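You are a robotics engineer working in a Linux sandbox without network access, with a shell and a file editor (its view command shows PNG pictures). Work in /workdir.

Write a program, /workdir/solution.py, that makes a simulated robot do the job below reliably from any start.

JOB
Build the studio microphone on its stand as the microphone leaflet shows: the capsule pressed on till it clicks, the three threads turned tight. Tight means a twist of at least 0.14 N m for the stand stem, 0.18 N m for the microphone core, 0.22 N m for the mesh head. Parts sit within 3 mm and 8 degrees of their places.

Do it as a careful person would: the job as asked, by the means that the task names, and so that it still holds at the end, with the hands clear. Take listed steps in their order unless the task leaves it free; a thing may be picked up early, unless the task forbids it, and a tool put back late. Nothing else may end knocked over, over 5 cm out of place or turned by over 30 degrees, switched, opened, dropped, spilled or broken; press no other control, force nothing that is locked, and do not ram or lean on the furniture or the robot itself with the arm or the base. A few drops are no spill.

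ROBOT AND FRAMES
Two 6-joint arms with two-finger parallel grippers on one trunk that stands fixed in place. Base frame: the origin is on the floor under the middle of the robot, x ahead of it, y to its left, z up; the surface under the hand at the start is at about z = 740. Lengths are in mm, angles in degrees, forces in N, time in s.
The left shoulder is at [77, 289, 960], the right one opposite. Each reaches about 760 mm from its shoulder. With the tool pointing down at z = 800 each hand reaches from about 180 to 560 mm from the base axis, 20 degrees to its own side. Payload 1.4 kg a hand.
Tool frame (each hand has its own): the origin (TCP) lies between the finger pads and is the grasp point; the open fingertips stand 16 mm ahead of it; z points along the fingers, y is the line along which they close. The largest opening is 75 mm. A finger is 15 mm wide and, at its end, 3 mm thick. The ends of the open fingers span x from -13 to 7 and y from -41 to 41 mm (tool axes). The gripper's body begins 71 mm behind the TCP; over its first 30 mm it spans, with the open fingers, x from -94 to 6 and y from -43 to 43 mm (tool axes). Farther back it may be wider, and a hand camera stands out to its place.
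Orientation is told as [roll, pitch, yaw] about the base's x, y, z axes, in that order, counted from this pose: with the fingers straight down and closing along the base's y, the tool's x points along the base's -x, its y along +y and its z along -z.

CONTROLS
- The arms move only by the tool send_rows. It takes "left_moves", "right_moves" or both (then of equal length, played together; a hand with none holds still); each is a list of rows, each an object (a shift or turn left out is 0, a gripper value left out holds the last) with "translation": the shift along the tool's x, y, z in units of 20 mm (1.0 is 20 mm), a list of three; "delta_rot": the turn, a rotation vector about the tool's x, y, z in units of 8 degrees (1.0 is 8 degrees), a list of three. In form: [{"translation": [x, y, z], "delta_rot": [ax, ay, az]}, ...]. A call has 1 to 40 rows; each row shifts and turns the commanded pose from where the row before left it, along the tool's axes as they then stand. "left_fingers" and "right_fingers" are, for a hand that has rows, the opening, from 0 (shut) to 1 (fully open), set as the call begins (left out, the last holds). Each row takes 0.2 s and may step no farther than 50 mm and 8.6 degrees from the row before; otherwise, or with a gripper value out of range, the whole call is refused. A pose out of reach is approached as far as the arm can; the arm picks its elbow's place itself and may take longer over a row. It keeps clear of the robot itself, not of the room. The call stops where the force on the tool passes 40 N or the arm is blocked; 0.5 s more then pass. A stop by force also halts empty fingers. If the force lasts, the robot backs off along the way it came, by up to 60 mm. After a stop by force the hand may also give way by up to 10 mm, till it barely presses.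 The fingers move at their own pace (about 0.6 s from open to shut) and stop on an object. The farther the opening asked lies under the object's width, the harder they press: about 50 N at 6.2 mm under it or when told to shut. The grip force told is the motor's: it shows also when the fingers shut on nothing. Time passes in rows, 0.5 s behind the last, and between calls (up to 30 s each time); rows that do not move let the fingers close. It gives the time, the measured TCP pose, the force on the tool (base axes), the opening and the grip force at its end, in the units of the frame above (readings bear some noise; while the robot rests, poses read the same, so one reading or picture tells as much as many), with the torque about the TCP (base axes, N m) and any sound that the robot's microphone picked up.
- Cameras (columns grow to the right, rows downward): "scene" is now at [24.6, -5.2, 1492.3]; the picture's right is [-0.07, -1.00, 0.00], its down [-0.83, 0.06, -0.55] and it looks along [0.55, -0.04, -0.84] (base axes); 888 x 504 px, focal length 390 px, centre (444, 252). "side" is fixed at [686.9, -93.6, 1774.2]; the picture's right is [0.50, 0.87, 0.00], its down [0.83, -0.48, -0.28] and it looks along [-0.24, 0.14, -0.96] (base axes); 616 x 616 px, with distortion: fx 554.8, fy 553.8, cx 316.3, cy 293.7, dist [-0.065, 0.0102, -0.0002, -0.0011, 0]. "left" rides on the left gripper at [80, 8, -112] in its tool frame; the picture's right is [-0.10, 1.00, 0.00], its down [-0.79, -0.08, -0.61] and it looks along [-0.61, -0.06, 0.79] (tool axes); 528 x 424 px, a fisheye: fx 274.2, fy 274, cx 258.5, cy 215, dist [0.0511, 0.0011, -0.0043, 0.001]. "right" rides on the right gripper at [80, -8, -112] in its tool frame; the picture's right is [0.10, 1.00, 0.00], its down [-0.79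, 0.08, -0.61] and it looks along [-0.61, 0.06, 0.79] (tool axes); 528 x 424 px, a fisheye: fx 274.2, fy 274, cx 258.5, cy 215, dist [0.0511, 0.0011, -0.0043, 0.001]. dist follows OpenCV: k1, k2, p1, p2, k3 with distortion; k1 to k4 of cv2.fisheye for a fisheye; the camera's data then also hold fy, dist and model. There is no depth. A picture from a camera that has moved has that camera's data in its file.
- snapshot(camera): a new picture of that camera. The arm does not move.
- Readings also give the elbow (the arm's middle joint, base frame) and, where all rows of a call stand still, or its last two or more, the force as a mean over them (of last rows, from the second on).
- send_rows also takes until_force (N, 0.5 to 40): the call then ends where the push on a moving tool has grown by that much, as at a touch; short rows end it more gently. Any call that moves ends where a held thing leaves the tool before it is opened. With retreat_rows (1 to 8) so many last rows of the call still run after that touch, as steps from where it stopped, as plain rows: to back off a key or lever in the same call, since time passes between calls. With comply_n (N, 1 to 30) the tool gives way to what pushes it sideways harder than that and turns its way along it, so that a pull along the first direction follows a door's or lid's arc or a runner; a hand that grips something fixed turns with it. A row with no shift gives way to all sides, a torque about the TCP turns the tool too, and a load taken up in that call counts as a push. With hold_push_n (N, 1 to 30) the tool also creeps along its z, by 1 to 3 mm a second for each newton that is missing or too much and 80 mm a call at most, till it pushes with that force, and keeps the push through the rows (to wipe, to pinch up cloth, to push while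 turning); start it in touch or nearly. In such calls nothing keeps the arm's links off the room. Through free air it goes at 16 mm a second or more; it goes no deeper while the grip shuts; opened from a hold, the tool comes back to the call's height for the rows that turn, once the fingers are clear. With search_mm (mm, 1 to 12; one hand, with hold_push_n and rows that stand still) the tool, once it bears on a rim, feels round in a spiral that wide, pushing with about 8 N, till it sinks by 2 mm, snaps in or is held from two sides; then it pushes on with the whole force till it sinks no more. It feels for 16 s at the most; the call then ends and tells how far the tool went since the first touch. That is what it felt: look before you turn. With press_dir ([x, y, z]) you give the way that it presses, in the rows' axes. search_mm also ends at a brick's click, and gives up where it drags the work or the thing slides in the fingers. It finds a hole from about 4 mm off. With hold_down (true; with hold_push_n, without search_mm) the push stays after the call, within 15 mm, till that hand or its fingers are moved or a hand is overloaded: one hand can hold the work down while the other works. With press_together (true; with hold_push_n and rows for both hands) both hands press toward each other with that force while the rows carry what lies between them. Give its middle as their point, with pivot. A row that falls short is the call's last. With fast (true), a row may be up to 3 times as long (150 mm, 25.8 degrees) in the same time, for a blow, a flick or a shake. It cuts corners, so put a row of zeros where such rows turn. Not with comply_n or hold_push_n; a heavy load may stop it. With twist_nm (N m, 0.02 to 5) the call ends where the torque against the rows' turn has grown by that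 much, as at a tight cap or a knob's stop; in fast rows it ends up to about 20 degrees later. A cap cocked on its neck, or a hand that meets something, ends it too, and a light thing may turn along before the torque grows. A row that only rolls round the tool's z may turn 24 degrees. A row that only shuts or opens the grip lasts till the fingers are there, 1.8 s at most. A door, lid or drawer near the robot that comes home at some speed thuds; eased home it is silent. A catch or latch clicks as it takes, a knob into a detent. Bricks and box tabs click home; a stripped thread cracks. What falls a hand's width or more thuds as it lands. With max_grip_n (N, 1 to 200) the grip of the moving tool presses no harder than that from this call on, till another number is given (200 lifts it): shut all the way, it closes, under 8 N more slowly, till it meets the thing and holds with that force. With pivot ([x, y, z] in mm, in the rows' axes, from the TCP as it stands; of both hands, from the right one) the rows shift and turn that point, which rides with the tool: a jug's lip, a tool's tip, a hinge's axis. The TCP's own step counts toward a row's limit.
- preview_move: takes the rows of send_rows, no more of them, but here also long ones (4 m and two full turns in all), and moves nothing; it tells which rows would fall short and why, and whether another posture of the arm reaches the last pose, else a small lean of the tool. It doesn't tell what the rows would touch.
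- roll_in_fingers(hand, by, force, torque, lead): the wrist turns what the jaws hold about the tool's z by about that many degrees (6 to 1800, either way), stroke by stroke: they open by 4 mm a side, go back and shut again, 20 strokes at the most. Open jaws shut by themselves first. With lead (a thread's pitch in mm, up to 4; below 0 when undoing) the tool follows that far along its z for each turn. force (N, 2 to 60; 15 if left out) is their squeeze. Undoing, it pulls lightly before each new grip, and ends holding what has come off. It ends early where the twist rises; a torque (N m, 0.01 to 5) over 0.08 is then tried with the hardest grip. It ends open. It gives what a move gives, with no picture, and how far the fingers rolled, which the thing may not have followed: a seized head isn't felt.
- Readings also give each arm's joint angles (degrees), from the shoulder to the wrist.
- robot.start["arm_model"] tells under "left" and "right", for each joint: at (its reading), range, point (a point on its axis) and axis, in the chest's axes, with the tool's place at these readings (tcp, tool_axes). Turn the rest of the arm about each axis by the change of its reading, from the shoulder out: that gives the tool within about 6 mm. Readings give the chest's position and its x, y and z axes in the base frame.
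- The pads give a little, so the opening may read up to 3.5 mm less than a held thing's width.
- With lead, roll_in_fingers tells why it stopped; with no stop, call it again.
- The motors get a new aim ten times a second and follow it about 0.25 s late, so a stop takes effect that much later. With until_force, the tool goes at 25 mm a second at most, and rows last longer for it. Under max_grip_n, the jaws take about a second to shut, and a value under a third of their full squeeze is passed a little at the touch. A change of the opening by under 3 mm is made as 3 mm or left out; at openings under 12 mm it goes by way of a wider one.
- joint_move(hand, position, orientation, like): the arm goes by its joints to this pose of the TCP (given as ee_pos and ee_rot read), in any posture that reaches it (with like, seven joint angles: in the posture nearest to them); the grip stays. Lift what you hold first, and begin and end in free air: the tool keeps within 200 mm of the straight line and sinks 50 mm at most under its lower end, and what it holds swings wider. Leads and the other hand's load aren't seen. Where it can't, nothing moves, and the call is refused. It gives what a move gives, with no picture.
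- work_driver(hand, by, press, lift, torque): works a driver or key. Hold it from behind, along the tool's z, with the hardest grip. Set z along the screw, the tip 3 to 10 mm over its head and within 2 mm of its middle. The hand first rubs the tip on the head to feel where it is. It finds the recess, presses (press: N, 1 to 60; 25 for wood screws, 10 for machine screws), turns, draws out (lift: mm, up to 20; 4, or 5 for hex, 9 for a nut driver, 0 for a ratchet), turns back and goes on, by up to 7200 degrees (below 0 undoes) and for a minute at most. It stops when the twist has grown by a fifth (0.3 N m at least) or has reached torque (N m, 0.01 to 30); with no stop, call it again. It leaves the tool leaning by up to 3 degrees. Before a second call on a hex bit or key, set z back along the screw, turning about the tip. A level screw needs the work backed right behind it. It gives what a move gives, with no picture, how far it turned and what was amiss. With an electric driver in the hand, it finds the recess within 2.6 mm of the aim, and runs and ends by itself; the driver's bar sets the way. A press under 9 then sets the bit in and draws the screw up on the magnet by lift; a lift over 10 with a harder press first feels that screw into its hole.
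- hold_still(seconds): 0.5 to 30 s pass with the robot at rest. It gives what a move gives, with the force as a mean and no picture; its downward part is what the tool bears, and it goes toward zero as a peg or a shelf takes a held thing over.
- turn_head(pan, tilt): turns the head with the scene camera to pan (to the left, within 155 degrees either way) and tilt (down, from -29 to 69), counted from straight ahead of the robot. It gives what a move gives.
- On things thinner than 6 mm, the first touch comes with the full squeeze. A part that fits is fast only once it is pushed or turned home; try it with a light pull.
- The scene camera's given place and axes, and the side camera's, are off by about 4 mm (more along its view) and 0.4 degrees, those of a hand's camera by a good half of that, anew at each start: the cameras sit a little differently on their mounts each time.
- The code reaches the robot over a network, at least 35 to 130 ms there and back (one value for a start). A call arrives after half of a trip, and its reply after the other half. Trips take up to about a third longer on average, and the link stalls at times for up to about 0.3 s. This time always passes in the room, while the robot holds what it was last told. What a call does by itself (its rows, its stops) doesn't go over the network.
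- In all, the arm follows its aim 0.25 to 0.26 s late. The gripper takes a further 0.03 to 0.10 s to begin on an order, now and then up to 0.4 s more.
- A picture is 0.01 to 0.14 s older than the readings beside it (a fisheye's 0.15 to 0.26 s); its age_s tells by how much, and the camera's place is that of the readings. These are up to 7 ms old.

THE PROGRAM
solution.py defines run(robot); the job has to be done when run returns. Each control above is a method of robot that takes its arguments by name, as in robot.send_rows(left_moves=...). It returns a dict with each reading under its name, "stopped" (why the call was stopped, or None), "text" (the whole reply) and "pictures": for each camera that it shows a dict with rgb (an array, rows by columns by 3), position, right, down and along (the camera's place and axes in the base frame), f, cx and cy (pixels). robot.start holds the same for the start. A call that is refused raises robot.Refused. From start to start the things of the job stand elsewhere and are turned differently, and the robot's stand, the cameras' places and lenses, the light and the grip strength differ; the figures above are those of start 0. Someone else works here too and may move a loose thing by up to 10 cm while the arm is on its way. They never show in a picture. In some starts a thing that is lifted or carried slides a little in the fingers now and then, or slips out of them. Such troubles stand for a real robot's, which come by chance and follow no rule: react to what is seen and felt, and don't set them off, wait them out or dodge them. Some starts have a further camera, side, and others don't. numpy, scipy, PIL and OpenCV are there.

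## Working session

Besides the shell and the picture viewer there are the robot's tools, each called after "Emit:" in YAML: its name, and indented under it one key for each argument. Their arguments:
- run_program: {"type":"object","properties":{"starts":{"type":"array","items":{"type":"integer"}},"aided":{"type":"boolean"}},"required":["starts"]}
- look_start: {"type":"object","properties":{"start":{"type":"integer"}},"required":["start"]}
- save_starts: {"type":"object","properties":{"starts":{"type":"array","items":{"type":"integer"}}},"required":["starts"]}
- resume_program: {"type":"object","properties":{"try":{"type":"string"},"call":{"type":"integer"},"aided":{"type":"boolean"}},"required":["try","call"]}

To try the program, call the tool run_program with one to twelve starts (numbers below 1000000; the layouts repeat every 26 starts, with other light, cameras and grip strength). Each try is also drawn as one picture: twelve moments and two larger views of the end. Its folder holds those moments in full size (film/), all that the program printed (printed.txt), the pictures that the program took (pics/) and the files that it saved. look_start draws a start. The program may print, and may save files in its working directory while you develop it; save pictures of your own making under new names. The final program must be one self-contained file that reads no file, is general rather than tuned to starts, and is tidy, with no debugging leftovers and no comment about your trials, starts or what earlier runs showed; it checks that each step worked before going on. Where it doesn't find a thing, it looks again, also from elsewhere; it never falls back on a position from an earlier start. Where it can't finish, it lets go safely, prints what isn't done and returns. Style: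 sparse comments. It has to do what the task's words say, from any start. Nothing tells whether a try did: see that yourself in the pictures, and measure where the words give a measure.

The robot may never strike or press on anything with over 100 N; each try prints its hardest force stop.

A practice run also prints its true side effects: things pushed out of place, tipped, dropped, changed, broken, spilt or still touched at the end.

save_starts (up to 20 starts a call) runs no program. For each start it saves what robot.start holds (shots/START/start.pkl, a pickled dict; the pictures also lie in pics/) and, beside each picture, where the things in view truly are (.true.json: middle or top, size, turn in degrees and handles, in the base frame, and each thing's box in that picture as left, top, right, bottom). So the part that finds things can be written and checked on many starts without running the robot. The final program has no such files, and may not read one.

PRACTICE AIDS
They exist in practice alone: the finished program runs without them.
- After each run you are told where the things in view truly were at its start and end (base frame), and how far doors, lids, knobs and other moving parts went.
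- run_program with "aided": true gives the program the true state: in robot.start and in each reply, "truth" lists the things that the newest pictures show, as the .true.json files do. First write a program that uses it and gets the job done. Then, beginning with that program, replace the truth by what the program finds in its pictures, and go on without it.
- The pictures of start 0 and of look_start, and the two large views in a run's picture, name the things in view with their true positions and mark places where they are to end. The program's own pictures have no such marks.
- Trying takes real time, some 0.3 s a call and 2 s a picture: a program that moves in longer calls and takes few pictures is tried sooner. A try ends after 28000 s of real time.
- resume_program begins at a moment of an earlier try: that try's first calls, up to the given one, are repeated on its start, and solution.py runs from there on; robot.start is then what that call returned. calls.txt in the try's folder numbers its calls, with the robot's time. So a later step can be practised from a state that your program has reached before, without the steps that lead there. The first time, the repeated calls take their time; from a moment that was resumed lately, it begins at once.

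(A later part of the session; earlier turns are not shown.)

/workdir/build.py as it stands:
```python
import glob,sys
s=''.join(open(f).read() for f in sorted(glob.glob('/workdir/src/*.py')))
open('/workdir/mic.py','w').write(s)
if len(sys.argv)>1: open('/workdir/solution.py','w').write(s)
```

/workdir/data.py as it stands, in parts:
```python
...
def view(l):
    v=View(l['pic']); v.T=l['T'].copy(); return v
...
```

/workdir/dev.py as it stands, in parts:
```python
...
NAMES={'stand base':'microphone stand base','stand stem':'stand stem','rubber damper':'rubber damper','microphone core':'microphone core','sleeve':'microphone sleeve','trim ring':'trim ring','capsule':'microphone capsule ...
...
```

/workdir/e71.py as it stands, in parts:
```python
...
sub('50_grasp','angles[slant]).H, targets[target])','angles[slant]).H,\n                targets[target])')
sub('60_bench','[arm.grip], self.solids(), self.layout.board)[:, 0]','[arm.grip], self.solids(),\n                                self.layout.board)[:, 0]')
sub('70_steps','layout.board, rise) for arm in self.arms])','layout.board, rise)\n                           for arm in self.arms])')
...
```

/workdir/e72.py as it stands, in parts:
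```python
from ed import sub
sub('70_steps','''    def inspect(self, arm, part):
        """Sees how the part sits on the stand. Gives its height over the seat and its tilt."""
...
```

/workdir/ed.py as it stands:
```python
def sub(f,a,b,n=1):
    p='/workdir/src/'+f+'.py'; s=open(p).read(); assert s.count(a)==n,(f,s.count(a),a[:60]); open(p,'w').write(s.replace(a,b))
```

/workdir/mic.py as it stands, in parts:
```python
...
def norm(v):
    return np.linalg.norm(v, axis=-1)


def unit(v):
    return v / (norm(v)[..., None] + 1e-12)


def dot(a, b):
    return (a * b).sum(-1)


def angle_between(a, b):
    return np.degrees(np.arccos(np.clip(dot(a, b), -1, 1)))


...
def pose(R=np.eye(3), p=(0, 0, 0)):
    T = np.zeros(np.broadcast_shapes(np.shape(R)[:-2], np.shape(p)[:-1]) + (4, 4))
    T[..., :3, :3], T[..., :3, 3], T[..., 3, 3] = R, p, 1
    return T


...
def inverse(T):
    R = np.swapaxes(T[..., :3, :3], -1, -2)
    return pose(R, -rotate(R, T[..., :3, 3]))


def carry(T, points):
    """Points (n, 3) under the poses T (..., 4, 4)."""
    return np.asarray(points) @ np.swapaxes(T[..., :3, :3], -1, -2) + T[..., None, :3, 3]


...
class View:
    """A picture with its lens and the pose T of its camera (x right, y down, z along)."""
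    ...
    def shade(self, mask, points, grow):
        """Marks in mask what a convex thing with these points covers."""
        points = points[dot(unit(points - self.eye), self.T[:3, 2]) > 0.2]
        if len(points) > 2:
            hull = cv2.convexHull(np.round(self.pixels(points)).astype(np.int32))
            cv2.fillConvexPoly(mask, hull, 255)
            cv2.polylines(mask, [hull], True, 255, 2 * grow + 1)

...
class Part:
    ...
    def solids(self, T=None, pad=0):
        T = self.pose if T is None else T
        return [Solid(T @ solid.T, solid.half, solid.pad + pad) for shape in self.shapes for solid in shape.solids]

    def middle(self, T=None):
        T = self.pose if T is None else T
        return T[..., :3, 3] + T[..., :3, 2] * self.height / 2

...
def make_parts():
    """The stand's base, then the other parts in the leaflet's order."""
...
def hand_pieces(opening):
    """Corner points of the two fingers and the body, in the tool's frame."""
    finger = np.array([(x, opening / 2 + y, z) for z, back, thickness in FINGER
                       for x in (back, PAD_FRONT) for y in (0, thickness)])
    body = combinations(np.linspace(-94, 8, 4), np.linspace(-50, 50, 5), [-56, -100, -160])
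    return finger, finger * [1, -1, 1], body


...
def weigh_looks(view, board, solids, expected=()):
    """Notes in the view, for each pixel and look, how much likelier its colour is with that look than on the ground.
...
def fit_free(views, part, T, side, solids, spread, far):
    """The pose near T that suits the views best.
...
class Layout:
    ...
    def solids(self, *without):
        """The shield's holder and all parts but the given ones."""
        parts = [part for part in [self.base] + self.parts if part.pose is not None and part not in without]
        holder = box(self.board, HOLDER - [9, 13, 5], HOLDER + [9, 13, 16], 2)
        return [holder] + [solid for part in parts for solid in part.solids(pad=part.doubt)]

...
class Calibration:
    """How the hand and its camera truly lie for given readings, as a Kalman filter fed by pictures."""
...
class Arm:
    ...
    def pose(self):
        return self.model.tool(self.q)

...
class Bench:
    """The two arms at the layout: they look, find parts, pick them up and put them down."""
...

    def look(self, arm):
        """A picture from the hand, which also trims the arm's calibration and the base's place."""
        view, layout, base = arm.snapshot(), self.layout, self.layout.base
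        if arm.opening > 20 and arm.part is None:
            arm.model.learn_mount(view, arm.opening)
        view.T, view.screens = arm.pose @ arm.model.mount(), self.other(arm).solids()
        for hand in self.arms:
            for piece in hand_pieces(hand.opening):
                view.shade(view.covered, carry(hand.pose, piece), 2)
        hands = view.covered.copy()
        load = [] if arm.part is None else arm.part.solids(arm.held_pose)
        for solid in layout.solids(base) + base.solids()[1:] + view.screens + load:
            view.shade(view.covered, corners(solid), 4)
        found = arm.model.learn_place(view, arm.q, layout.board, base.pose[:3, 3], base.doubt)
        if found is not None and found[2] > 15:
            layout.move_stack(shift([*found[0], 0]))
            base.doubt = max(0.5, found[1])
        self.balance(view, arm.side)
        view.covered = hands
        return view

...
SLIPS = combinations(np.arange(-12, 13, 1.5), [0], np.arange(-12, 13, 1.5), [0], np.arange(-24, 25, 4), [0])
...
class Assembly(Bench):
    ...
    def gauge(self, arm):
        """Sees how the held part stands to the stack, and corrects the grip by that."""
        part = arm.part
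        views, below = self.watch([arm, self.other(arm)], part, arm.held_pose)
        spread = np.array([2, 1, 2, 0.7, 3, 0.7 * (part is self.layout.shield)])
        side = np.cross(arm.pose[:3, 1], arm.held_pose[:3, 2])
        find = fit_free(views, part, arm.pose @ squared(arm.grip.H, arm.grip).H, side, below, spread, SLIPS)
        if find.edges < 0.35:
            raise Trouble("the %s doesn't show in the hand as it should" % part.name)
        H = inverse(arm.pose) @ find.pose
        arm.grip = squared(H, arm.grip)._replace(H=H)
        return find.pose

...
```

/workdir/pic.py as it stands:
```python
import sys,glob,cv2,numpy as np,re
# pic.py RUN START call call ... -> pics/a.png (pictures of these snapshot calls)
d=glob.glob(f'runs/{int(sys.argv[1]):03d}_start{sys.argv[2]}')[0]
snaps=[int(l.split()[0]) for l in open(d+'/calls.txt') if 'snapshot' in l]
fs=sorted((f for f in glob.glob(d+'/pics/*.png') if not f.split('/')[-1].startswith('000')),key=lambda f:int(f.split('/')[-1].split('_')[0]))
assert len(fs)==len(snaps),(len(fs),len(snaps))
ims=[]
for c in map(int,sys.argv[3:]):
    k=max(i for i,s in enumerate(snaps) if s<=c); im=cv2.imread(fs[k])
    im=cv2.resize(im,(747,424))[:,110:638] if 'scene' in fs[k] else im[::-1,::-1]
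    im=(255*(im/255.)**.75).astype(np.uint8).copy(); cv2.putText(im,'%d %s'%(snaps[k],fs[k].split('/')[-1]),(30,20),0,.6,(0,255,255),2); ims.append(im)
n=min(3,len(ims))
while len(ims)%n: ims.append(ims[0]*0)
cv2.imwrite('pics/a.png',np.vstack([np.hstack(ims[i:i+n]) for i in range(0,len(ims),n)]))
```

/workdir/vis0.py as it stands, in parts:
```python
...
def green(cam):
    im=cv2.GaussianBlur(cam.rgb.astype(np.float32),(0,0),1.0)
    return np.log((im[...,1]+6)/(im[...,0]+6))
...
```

```bash
cd /workdir; cat > e73.py <<'EOF'
from ed import sub
sub('60_bench','''    def look(self, arm):
''','''    def cover(self, view, holder=None):
        """A mask of the hands in the view, less those fingers of the holder that lie behind its part."""
        mask = np.zeros_like(view.covered)
        for hand in self.arms:
            across = carry(inverse(hand.pose), [view.eye])[0, 1]
            for piece, side in zip(hand_pieces(hand.opening), (1, -1, 0)):
                if hand is not holder or not side or side * across > hand.opening / 2:
                    view.shade(mask, carry(hand.pose, piece), 2)
        return mask

    def look(self, arm):
''')
sub('60_bench','''        for hand in self.arms:
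            for piece in hand_pieces(hand.opening):
                view.shade(view.covered, carry(hand.pose, piece), 2)
        hands = view.covered.copy()
''','''        view.covered = self.cover(view)
        hands = view.covered.copy()
''')
sub('70_steps','''        spread = np.array([2, 1, 2, 0.7, 3, 0.7 * (part is self.layout.shield)])
''','''        views[1].covered = self.cover(views[1], arm)
        spread = np.array([2, 1, 2, 0.7, 3, 0.7 * (part is self.layout.shield)])
''')
EOF
python3 e73.py; python3 build.py; export OMP_NUM_THREADS=1 OPENBLAS_NUM_THREADS=1; time timeout 500 python3 t68.py 10
```

```text
0: |L55 0,2,0 1,2,0 1,1,0 0,2,0 0,1,0 0,1,0 0,1,0 1,2,0 1,2,0 |L60 -3,3,0 -3,3,0 -2,3,0 -1,3,-1 -4,3,0
1: |L50 0,2,0 1,2,0 0,1,0 0,2,0 0,1,0 0,1,0 -3,2,0 1,2,0 1,2,0 |L60 0,3,-1 -3,3,0 -2,3,0 -1,3,-1 -3,3,0
2: |L65 0,1,0 1,2,0 0,1,0 0,2,0 0,1,0 0,1,0 0,1,0 0,1,0 0,0,0 |L50 0,3,-1 -3,3,0 -2,3,0 -1,3,-1 -4,3,0
3: |L60 0,2,0 1,2,0 0,1,0 0,2,0 1,1,0 0,2,0 0,1,0 -2,2,0 1,2,0 |L55 -3,3,0 -3,3,0 -2,3,0 -3,3,0 -4,3,0
4: |L60 -1,-1,0 0,2,0 -1,-1,0 0,2,0 1,1,0 0,2,0 -1,-1,0 -1,-1,0 1,2,0 |L60 0,3,-1 0,0,0 -2,3,0 -1,3,-1 1,3,0
5: |L55 0,2,0 1,2,0 0,1,0 0,2,0 1,1,0 0,2,0 0,1,0 1,1,0 1,2,0 |L55 0,3,-1 -3,3,0 -2,3,0 -1,3,-1 -4,3,0
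6: |L60 0,2,0 0,2,0 0,1,0 0,2,0 0,1,0 0,1,0 0,1,0 1,2,0 2,2,0 |L60 1,2,0 -3,3,0 -2,3,0 -2,2,-1 -1,-2,0
7: |L65 0,2,0 1,2,0 1,1,0 0,2,0 1,1,0 0,1,0 0,1,0 1,2,0 1,2,0 |L50 0,3,-1 -3,3,0 -2,3,0 -1,3,-1 -4,3,0
8: |L60 0,2,0 0,2,0 0,1,0 0,2,0 0,1,0 0,1,0 0,1,0 1,1,0 1,2,0 |L55 0,3,-1 -3,4,0 -2,3,0 -1,3,-1 -4,3,0
9: |L65 0,2,0 1,2,0 1,1,0 0,2,0 1,1,0 0,1,0 0,1,0 1,1,0 1,2,0 |L65 0,3,-1 -3,3,0 -3,3,0 -1,3,-1 -3,3,0
real	2m31.886s
user	4m39.518s
sys	0m6.228s
```

```bash
cd /workdir; cat > e74.py <<'EOF'
from ed import sub
sub('30_parts','''            seen = np.any([dot(dz * out - dr * Z, eye - points) > 0 for dr, dz in (b - a, c - b)], 0)
''','''            seen = np.any([dot(dz * out - dr * Z, unit(eye - points)) > GRAZING for dr, dz in unit(np.array([b - a, c - b]))], 0)
''')
sub('30_parts','''

def box(T, low''','''
# A face that is seen at a flatter slope than this shows no edges of its own.
GRAZING = 0.03


def box(T, low''')
sub('37_sight','- 2 * np.log1p((x / (spread + 1e-3)) ** 2).sum(-1)','- PRIOR * np.log1p((x / (spread + 1e-3)) ** 2).sum(-1)')
sub('37_sight','PLAIN_EDGE = 0.25\n','PLAIN_EDGE = 0.25\nPRIOR = 2\n')
EOF
python3 e74.py; python3 build.py; cat > t69.py <<'EOF'
from dev import *
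import mic,glob,multiprocessing as mp
P={p.name:p for p in make_parts()}
class H: pass
def load(d,unmask):
    vs=[]; part=P[d['name']]; hands=[]
    for w,o in zip(d['views'],(None,70)):
        h=H(); h.pose=w['T0']@inverse(Calibration(None,w['side']).nominal_mount); h.opening=o; hands.append(h)
    hands[0].opening={'microphone core':33.7,'pop shield':12}.get(part.name,2*part.bands[0].radius-1.3)
    if part.name=='microphone core' and norm((inverse(hands[0].pose)@d['T'])[:3,3])<22: hands[0].opening=42.3
    B=H(); B.arms=hands
    for k,w in enumerate(d['views']):
        v=View(w['raw']); v.T=w['T0']; v.white=w['white']; old=(np.unpackbits(w['covered'])[:v.green.size].reshape(v.green.shape)*255).astype(np.uint8)
        far=Bench.cover(B,v)&~Bench.cover(B,v,hands[0]); keep=Bench.cover(B,v,hands[0])
        v.covered=old; v.T=w['T']; weigh_looks(v,d['board'],[],part.solids(d['T']))
        if k and unmask: v.covered=old&~(cv2.dilate(far,np.ones((7,7)))&~keep)
        vs.append(v)
    return vs,hands[0].pose
VAR=eval(sys.argv[1])
def one(f):
    out=[]
    for i,d in enumerate(pickle.load(open(f,'rb'))):
        if not d['held'] or len(d['views'])<2 or i%int(sys.argv[2]): continue
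        part=P[d['name']]; t=d['truth'].get(NAMES[part.name]); b=d['truth'].get(NAMES['stand base'])
        if t['tilt']>30: continue
        below=[s for n,T in d['stack'].items() if n!=part.name for s in P[n].solids(T)]; row=[]
        for unmask,graze,prior,lat in VAR:
            vs,hp=load(d,unmask); mic.GRAZING,mic.PRIOR=graze,prior; sp=d['spread'].copy(); sp[1]=lat
            fd=fit_free(vs,part,d['T'],d['side'],below,sp,SLIPS)
            e=part.middle(fd.pose)-d['base'][:3,3]-(np.array(t['centre'])-[*b['centre'][:2],752]); y=unit(hp[:3,1]*[1,1,0])
            row.append([e@np.cross(y,Z),e@y,e[2],angle_between(fd.pose[:3,2],Z)-t['tilt'],fd.edges])
        out.append((f,d['call'],part.name,np.array(row)))
    return out
if __name__=='__main__':
    with mp.Pool(2) as Q: R=sum(Q.map(one,sorted(glob.glob('runs/05[24]_start*/dump.pkl')),1),[])
    pickle.dump(R,open('t69.pkl','wb')); np.set_printoptions(precision=2)
    for n in list(P)[1:]:
        A=np.array([r[3] for r in R if r[2]==n]); print(n,len(A))
        for k,v in enumerate(VAR): print('   ',v,'rms',np.sqrt((A[:,k,:4]**2).mean(0)),'max',np.abs(A[:,k,:4]).max(0),'e',np.percentile(A[:,k,4],[0,50]))
EOF
export OMP_NUM_THREADS=1 OPENBLAS_NUM_THREADS=1; (time timeout 1200 python3 t69.py '[(0,0,2,1),(1,.03,2,1),(1,.03,5,.7)]' 2) > t69.txt 2>&1 &
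cd /workdir; python3 pic.py 59 125 407 408 413 440 443 459 486 488 496 505 507 515
```

```text
(no output)
```

View /workdir/pics/a.png

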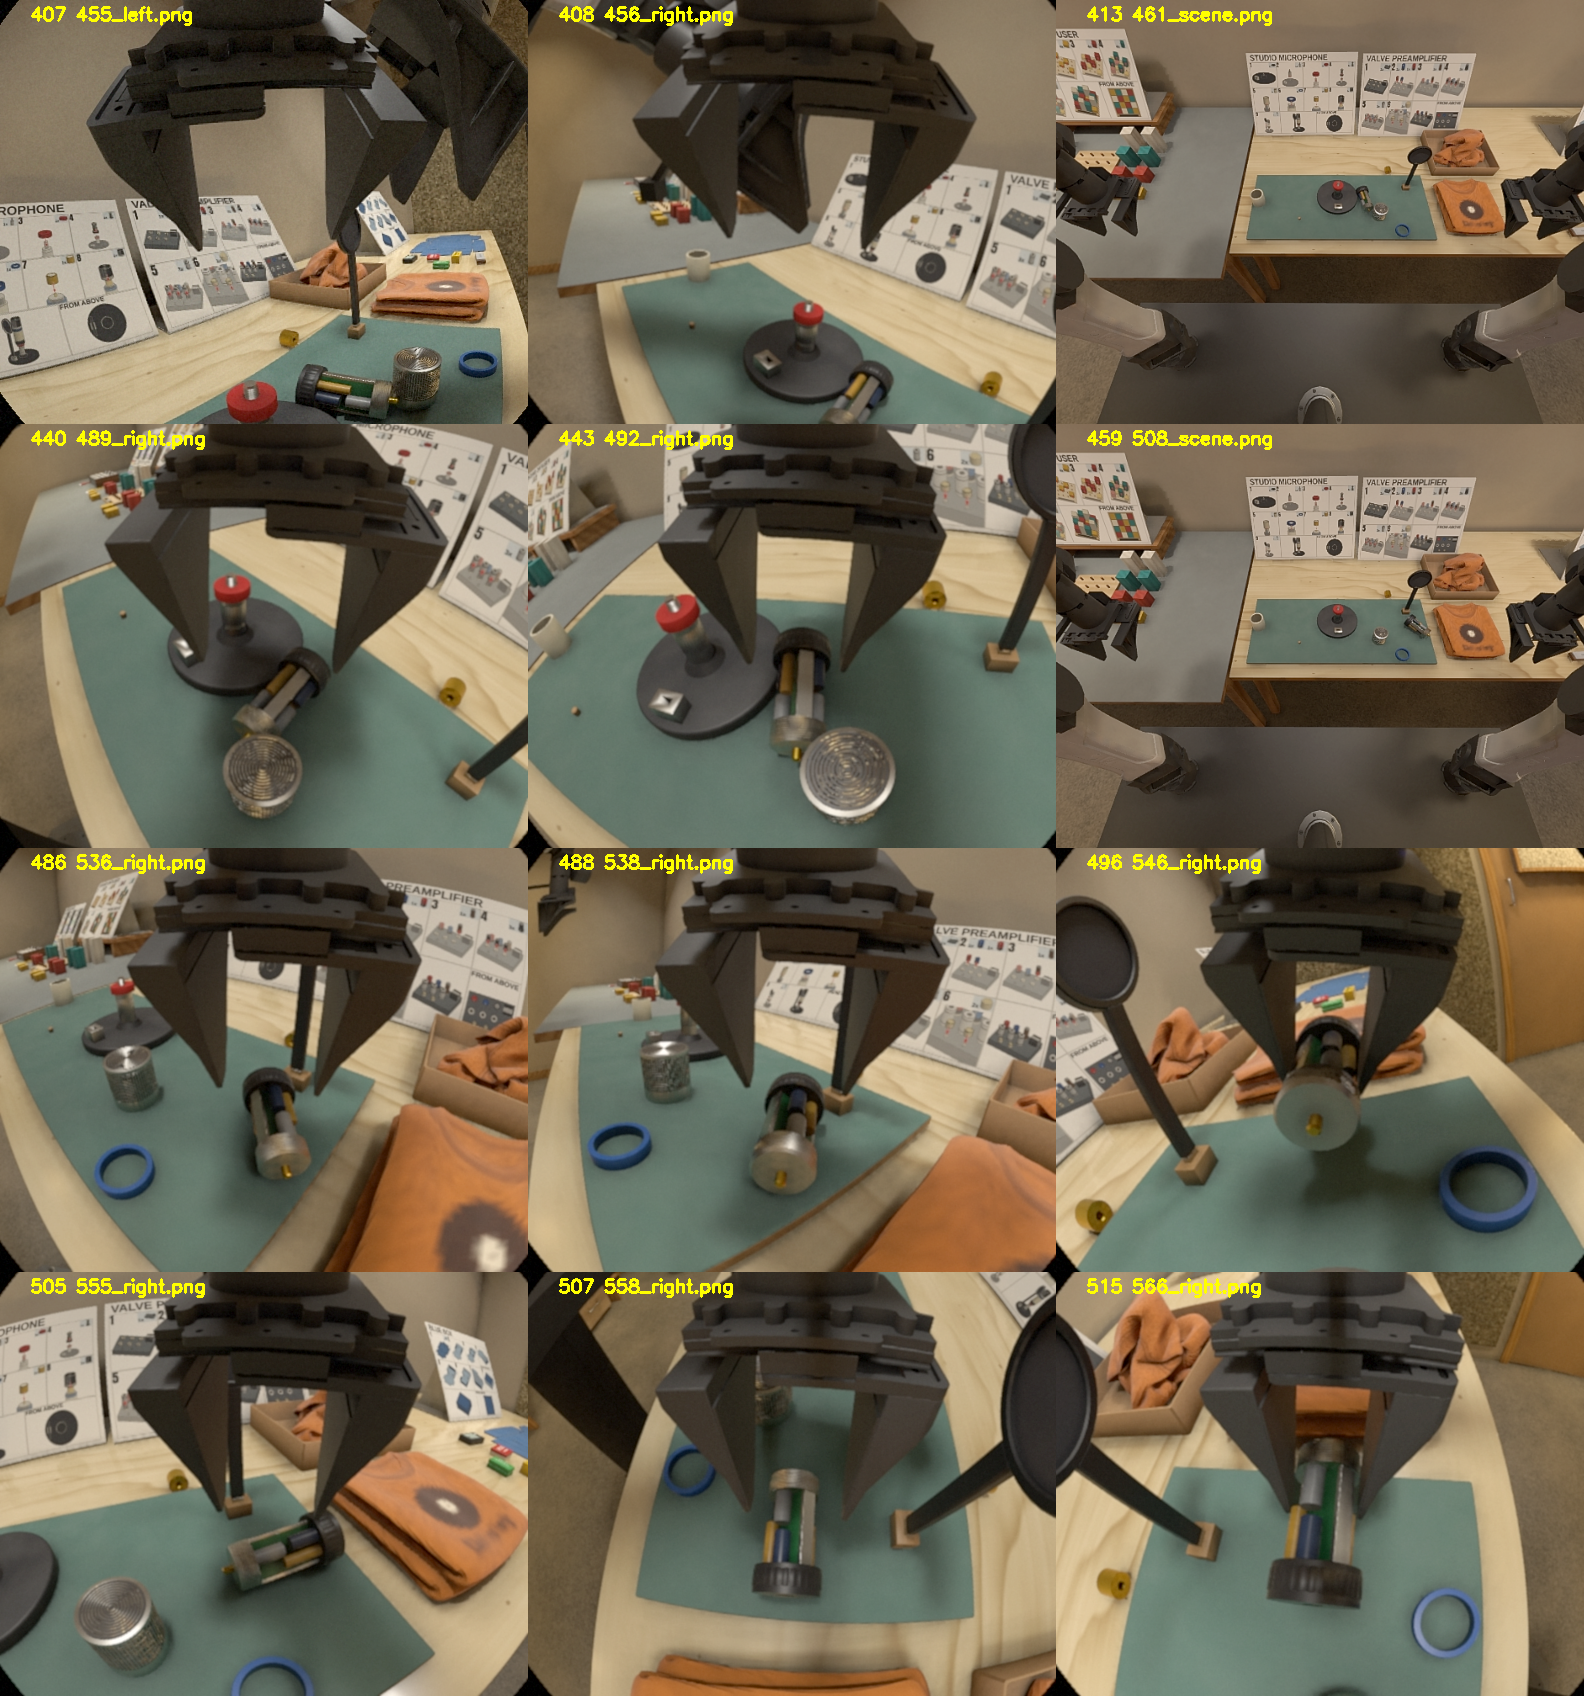

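```bash
cd /workdir && cat t69.txt 2>/dev/null | tail -40; ls src; wc -l src/*.py; ps aux | grep python | head
```

```text
10_geometry.py
20_camera.py
30_parts.py
35_room.py
37_sight.py
40_arm.py
50_grasp.py
60_bench.py
70_steps.py
   220 src/10_geometry.py
   240 src/20_camera.py
   201 src/30_parts.py
    69 src/35_room.py
   441 src/37_sight.py
   373 src/40_arm.py
   184 src/50_grasp.py
   220 src/60_bench.py
   348 src/70_steps.py
  2296 total
agent    14389  0.0  0.0   7696  3240 ?        S    11:36   0:00 timeout 1200 python3 t69.py [(0,0,2,1),(1,.03,2,1),(1,.03,5,.7)] 2
agent    14423  0.0  0.0   4320  2628 ?        S    11:37   0:00 grep python
```

```bash
cd /workdir && cat src/70_steps.py
```

```text
# ---------------------------------------------------------------- assembly

# The twist (N m, as reckoned from the wrist's give) at which a thread is tight with some to spare.
TIGHT = 0.38
# How far a thread is sure to run freely, and the finest step in turning it.
THREAD, NOTCH = 1050, 2.5
# Where to aim, off the seen axis, on each try to enter a part.
AIMS = np.vstack([np.zeros(3), heading(np.arange(0, 360, 120.0))])
# The way in which a part feels for its entry, and how hard it presses (N) along it.
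SPIRAL = np.r_[1, 2.5, np.linspace(4, 0, 22)][:, None] * heading(100.0 * np.arange(24))
SPIRAL[:, 2] = np.interp(np.arange(24), [0, 4], [3, -1.5])
TOUCH = np.interp(np.arange(24), [2, 6], [0, 1]) * (1 + 0.7 * (-1) ** np.arange(1, 25))
# How a part may have slid between the pads, and how it may have stuck on the stand.
SLIPS = combinations(np.arange(-12, 13, 1.5), [0], np.arange(-12, 13, 1.5), [0], np.arange(-24, 25, 4), [0])
TILTS = np.arange(-16, 17, 4)


class Assembly(Bench):
    """The steps of the leaflet."""

    def seat_costs(self, part, grips, height, rise):
        """For each arm, grip and spin, how awkward it is to hold the part at this height over its seat."""
        layout, T = self.layout, self.layout.seat(part, height)
        below = [solid for other in layout.stack() if other is not part for solid in other.solids()]
        costs = np.vstack([reach_costs(arm, part.spins, [T], grips, self.solids(part), layout.board, rise)
                           for arm in self.arms])
        return costs + np.array([[0 if shuts_freely(T, grip, below) else np.inf] for grip in grips])

    def entry_costs(self, part, grips):
        unseen = np.array([[0 if from_above(part, grip) else 3] for grip in grips])
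        return self.seat_costs(part, grips, part.play, part.over + 10 - part.play) + unseen

    def offset(self, part, T):
        """How far the part at T is off its seat's axis, how high over the seat, and how much it tilts."""
        T = inverse(self.layout.seat(part)) @ T
        return norm(T[:2, 3]), T[2, 3], angle_between(T[:3, 2], Z)

    def attend(self, arm, part, height):
        """Brings the other hand's camera to where it sees the joint from the side."""
        helper, layout = self.other(arm), self.layout
        screens = layout.solids(*layout.stack()) + arm.solids()
        way_down = shift(part.play * Z - self.spot(arm) if arm.part is part else np.zeros(3))
        reserved = [solid._replace(T=way_down @ solid.T) for solid in arm.solids()[1:]]
        if helper.part is None:
            helper.fingers(70)
        self.face(helper, layout.seat(part, height)[:3, 3], 170, screens, carry(arm.pose, [CAMERA_PLACE])[0], 25,
                  reserved)

    def watch(self, hands, part, T):
        """Pictures from these hands, each lined up on the edges where the part at T enters."""
        layout, views = self.layout, [self.look(hand) for hand in hands]
        below = [other for other in layout.stack() if other is not part]
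        for hand, view in zip(hands, views):
            hand.model.displace(anchor(view, below, part.solids(T), layout.seat(part, part.entry)[:3, 3]))
            weigh_looks(view, layout.board, [], part.solids(T))
        return views, [solid for other in below for solid in other.solids()]

    def gauge(self, arm):
        """Sees how the held part stands to the stack, and corrects the grip by that."""
        part = arm.part
        views, below = self.watch([arm, self.other(arm)], part, arm.held_pose)
        views[1].covered = self.cover(views[1], arm)
        spread = np.array([2, 1, 2, 0.7, 3, 0.7 * (part is self.layout.shield)])
        side = np.cross(arm.pose[:3, 1], arm.held_pose[:3, 2])
        find = fit_free(views, part, arm.pose @ squared(arm.grip.H, arm.grip).H, side, below, spread, SLIPS)
        if find.edges < 0.35:
            raise Trouble("the %s doesn't show in the hand as it should" % part.name)
        H = inverse(arm.pose) @ find.pose
        arm.grip = squared(H, arm.grip)._replace(H=H)
        return find.pose

    def inspect(self, arm, part, afresh=False):
        """Sees how the part sits on the stand. Gives its height over the seat and its tilt.

        Where the look from the hovering hand leaves any doubt, both hands look again from the side.
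        """
        hovers = not afresh and norm(arm.pose[:3, 3] - part.middle()) < 200
        if not hovers:
            self.attend(self.other(arm), part, part.height / 2)
        self.attend(arm, part, part.height / 2)
        views, below = self.watch([arm, self.other(arm)], part, part.pose)
        far = combinations([0], [0], np.arange(-1, part.over + 3), TILTS, TILTS, [0])
        find = fit_free(views, part, self.layout.seat(part), X, below, np.array([0.7, 0.7, 3, 2, 2, 0]), far)
        likeness, (_, height, tilt) = find.edges + 0.4 * find.colour, self.offset(part, find.pose)
        if hovers and (likeness < 0.55 or height > 1.9 or tilt > 4):
            return self.inspect(arm, part, True)
        if likeness < 0.25:
            part.pose, part.fitted = None, False
            raise Trouble("the %s is not on the stand" % part.name)
        part.pose = find.pose
        return height, tilt

    def line_up(self, arm, aim):
        """Brings the held part to the pose aim, by sight."""
        for _ in range(4):
            seen = self.gauge(arm)
            T = tool_like(arm.part, aim, arm.grip.H, arm.pose)
            way = arm.model.joints(straight(arm.pose, T))
            if arm.chain.room(way).min() < -1 or arm.gap(way, self.obstacles(arm), arm.opening).min() < 0:
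                raise Trouble("the %s can't be lined up in this grip" % arm.part.name)
            if norm(seen[:3, 3] - aim[:3, 3]) > 4:
                arm.glide(way)
            arm.settle(T, 0.6, tip=arm.grip.H)
            if norm(seen[:3, 3] - aim[:3, 3]) < 2.5:
                break

    def holding(self, arm, spots):
        """Joint angles that hold the part upright at these spots over its seat."""
        return arm.model.joints(shift(spots) @ tool_like(arm.part, self.layout.seat(arm.part), arm.grip.H, arm.pose))

    def spot(self, arm):
        return arm.held_pose[:3, 3] - self.layout.seat(arm.part)[:3, 3]

    def feel_in(self, arm, aim):
        """Slides the held part lightly over its entry, in narrowing circles round aim, till it slips in."""
        entry, middle = arm.part.entry, aim
        for _ in range(4):
            q = self.holding(arm, middle + SPIRAL + entry * Z)
            arm.run(q + np.outer(TOUCH, arm.lean(q[-1], -Z)))
            if self.spot(arm)[2] < entry - 1.5:
                break
            middle = middle + np.clip(0.6 * (aim - self.spot(arm)), -1.5, 1.5) * [1, 1, 0]

    def lower(self, arm, force):
        """Lets the held part down till it rests, or bears this force; shakes it where it sticks."""
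        part, push, height = arm.part, 0.0, self.spot(arm)[2]
        while height > part.play + 0.5 and push <= force:
            step = 3 if height > part.entry - 6 else 7
            q = self.holding(arm, max(height - step, part.play - 1.2) * Z)
            q = q + arm.lean(q, -push * Z)
            if push >= 1.5 and height > part.play + 1.5:
                arm.run(q + SHAKE)
            else:
                arm.glide(q[None], 0.3)
            last, height = height, self.spot(arm)[2]
            push = push + 1.5 if last - height < 0.8 else max(0, push - 0.75)

    def leave(self, arm):
        """Lets go of the part on the stand."""
        part = arm.part
        part.pose, part.fitted, part.doubt = self.layout.seat(part, part.play), True, 0
        part.turned, part.clicked = 0, False
        arm.release()
        self.rise(arm, 50)

    def put_on(self, part):
        """Fetches the part and sets it on the stand. Gives the arm, which then hovers over it."""
        layout = self.layout
        arm = self.fetch(part, self.entry_costs(part, grips_of(part)).min(-1))
        spin = part.spins[self.entry_costs(part, [arm.grip])[self.arms.index(arm), 0].argmin()]
        self.hover(arm, tool_for(layout.seat(part, part.over + 8), spin, arm.grip.H), 10)
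        self.attend(arm, part, part.entry)
        for aim in AIMS:
            self.line_up(arm, shift(aim) @ layout.seat(part, part.entry + 4))
            self.feel_in(arm, aim)
            self.lower(arm, 1.5 if part.radius > 2 * part.height else 4.5)
            off, height, _ = self.offset(part, self.gauge(arm))
            if height < max(part.play + 1.5, part.entry - 4) and off < 5:
                self.leave(arm)
                return arm
            arm.line(lifted(arm.pose, part.entry + 8 - height), 0.3)
        raise Trouble("the %s doesn't enter" % part.name)

    def regrips(self, part, height):
        """Upright grips on the part as it sits on the stand, and their costs for each arm and spin."""
        grips = [grip for grip in grips_of(part) if from_above(part, grip)]
        costs = self.seat_costs(part, grips, height, 0) + np.array([[grip.cost] for grip in grips])
        if not np.isfinite(costs.min()):
            raise Trouble("no hand reaches the %s on the stand" % part.name)
        return grips, costs

    def reach(self, arm, part, grip, T):
        """Brings the open fingers round the part on the stand."""
        arm.fingers(grip.width + 2 * MARGIN)
        self.hover(arm, T, 60)
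        self.watch([arm], part, part.pose)
        self.descend(arm, T, 60)

    def stroke(self, arm, part, way, pace):
        """Turns the part along way, pressing lightly, till it is tight; pace at a time where the thread may end.

        Gives the waypoint reached, and whether it is tight.
        """
        at, twist = 0, 0
        while at < len(way) - 1 and twist < TIGHT:
            step = NOTCH if twist > 0.2 else np.clip(THREAD - part.turned, pace, 30)
            last, at = at, min(len(way) - 1, at + int(step / NOTCH))
            part.turned += NOTCH * (at - last)
            arm.run([q + arm.lean(q, -3 * Z) for q in way[at:last:-3][::-1]])
            twist = -arm.effort()[5]
        return at, twist >= TIGHT

    def screw(self, arm, part):
        """Turns the part, grip by grip, till it is tight twice running, and checks that it is down."""
        grips, costs = self.regrips(part, 2)
        spans = strokes(costs)
        costs = 300 / (spans + 1) + np.array([[grip.cost + abs(grip.lean - 10) / 25] for grip in grips])
        hand, index, spin = cheapest(costs)
        arm, grip, angles = self.arms[hand], grips[index], np.arange(5, spans[hand, index, spin] - 4, NOTCH)
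        if len(angles) * NOTCH < 30:
            raise Trouble("no hand has room to turn the %s" % part.name)
        tools = tool_for(self.layout.seat(part, 2), part.spins[spin] - angles, grip.H)
        at, tight, limit = len(tools) // 2, 0, part.turned + 1.5 * THREAD
        self.reach(arm, part, grip, tools[at])
        while tight < (2 if part.turned > THREAD - 60 else 4) and part.turned < limit:
            way = arm.model.joints(tools)
            arm.glide(way[at::-1], 1)
            arm.settle(tools[0], 1.5, 1)
            arm.squeeze(min(45, 1100 / grip.width), grip.width)
            at, stopped = self.stroke(arm, part, way, NOTCH * (2 - tight))
            arm.release()
            tight = stopped * (1 + tight * (at * NOTCH < 45))
        self.rise(arm, 60)
        height, tilt = self.inspect(arm, part)
        if tight < 2 or height > (3.2 if part.turned > THREAD - 60 else 2) or tilt > 5:
            raise Trouble("the %s is not screwed down tight" % part.name)

    def push(self, part):
        """Takes hold of the part on the stand and pushes it down, harder each time, till it clicks. Gives the arm."""
        grips, costs = self.regrips(part, part.play)
        tools = tool_for(self.layout.seat(part, part.play), part.spins, np.array([grip.H for grip in grips])[:, None])
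        for hand, index, spin in np.argwhere(np.isfinite(costs)):
            arm = self.arms[hand]
            q = arm.model.joints(tools[index, spin])
            lead = arm.lean(q, -36 * Z)
            costs[hand, index, spin] += norm(lead) / 10 + max(0, 5 - arm.chain.room(q + lead))
        hand, index, spin = cheapest(costs)
        arm = self.arms[hand]
        self.reach(arm, part, grips[index], tools[index, spin])
        arm.squeeze(45, grips[index].width)
        rest, ramp = arm.q, np.interp(np.arange(1, 24), [0, 10, 13, 21], [0, 1, 1, 0])
        for force in (22, 28, 33):
            with suppress(Trouble):
                arm.run(rest + np.outer(ramp, arm.lean(rest, -force * Z)))
            part.clicked = any(sound in str(arm.reply.get("heard")) for sound in ("snap", "click"))
            if part.clicked or arm.reply["stopped"]:
                break
        arm.release()
        self.rise(arm, 50)
        return arm

    def press(self, arm, part):
        """Presses the part on, and checks that it has clicked or else is plainly down."""
        height, _ = self.inspect(arm if part.clicked else self.push(part), part)
        if height > (2.5 if part.clicked else 0.6):
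            part.clicked = False
            raise Trouble("the %s is not pressed home" % part.name)

    def seat_down(self, arm, part):
        """Sees that a loose-fitting part is down. Where it is cocked or leans, the pads set it straight."""
        for attempt in range(5):
            height, tilt = self.inspect(arm, part)
            aside = 0 if part.round else self.offset(part, shift(part.middle()))[0]
            if height < (2 if part.round else 3) and tilt < 5 and aside < (2.3 if attempt < 3 else 4):
                return
            height = max(0, self.offset(part, shift(part.middle() - part.height / 2 * Z))[1])
            grips, costs = self.regrips(part, height)
            lean = bearing(part.pose[:3, 2] @ self.layout.seat(part)[:3, :3]) + 45 * (attempt > 1) * attempt
            costs = costs + 3 * np.cos(np.radians(part.spins - lean)) ** 2
            hand, index, spin = cheapest(costs)
            arm, T = self.arms[hand], self.layout.seat(part, height)
            self.reach(arm, part, grips[index], tool_for(T, part.spins[spin], grips[index].H))
            part.pose, part.fitted = T if part.round else part.pose, False
            arm.take(part, grips[index])
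            if aside:
                arm.settle(tool_like(part, T, arm.grip.H, arm.pose), 0.5)
            self.lower(arm, 1.5 * (1 + attempt))
            self.leave(arm)
        raise Trouble("the %s doesn't go down" % part.name)

    def let_go(self, arm):
        """Leaves a held part on the stand if it has entered, and else on the board; then clears the hand."""
        part, layout = arm.part, self.layout
        if part is not None and arm.opening > 1.5:
            arm.grip = arm.grip._replace(width=arm.opening)
            off, height, _ = self.offset(part, arm.held_pose)
            if off < 8 and height < part.entry - 2:
                return self.leave(arm)
            self.rise(arm, 30)
            return self.put_down(arm, resting_places(part, layout.board, self.solids(), [arm]))
        if arm.shut:
            arm.release()
        self.rise(arm, 50)

    def withdraw(self):
        """Empties both hands and parks them."""
        for arm in self.arms:
            if not arm.parked() or arm.part is not None:
                with suppress(*self.mishaps):
                    self.let_go(arm)
        for arm in self.arms:
            with suppress(*self.mishaps):
                self.park(arm)
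        for arm in self.arms:
            self.park(arm)
            arm.go_home()

    def recover(self, part):
        """Clears the hands after a mishap. A part that left them may have dropped into its place."""
        self.withdraw()
        if part.pose is None and part.released is not None and self.offset(part, part.released)[0] < 25:
            part.pose, part.fitted = self.layout.seat(part, part.play), True
        if part.fitted:
            with suppress(Trouble):
                self.inspect(self.arms[0], part)
        if not part.fitted:
            self.survey()

    def fit(self, part, finish):
        """One step of the leaflet, with several tries."""
        self.tried = []
        for attempt in range(6):
            try:
                if attempt:
                    self.recover(part)
                elif not self.layout.views:
                    self.survey()
                finish(self.arms[0] if part.fitted else self.put_on(part), part)
                part.pose = self.layout.seat(part)
                return
            except self.mishaps as trouble:
                print("Trouble with the %s: %s." % (part.name, trouble))
        raise Trouble("the %s could not be fitted" % part.name)

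    def build(self, done):
        self.begin()
        steps = (self.screw, self.seat_down, self.screw, self.seat_down, self.seat_down, self.press, self.screw,
                 self.seat_down)
        for part, finish in zip(self.layout.parts, steps):
            self.fit(part, finish)
            done.append(part.name)


def run(robot):
    job, done = Assembly(robot), []
    try:
        job.build(done)
    except job.mishaps as trouble:
        print("Not done: %s. Still to fit: %s." % (trouble, ", ".join(p.name for p in make_parts()[1 + len(done):])))
    else:
        print("The microphone is built.")
    if job.layout is not None:
        try:
            job.withdraw()
        except job.mishaps as trouble:
            print("The hands are not parked: %s." % trouble)
```

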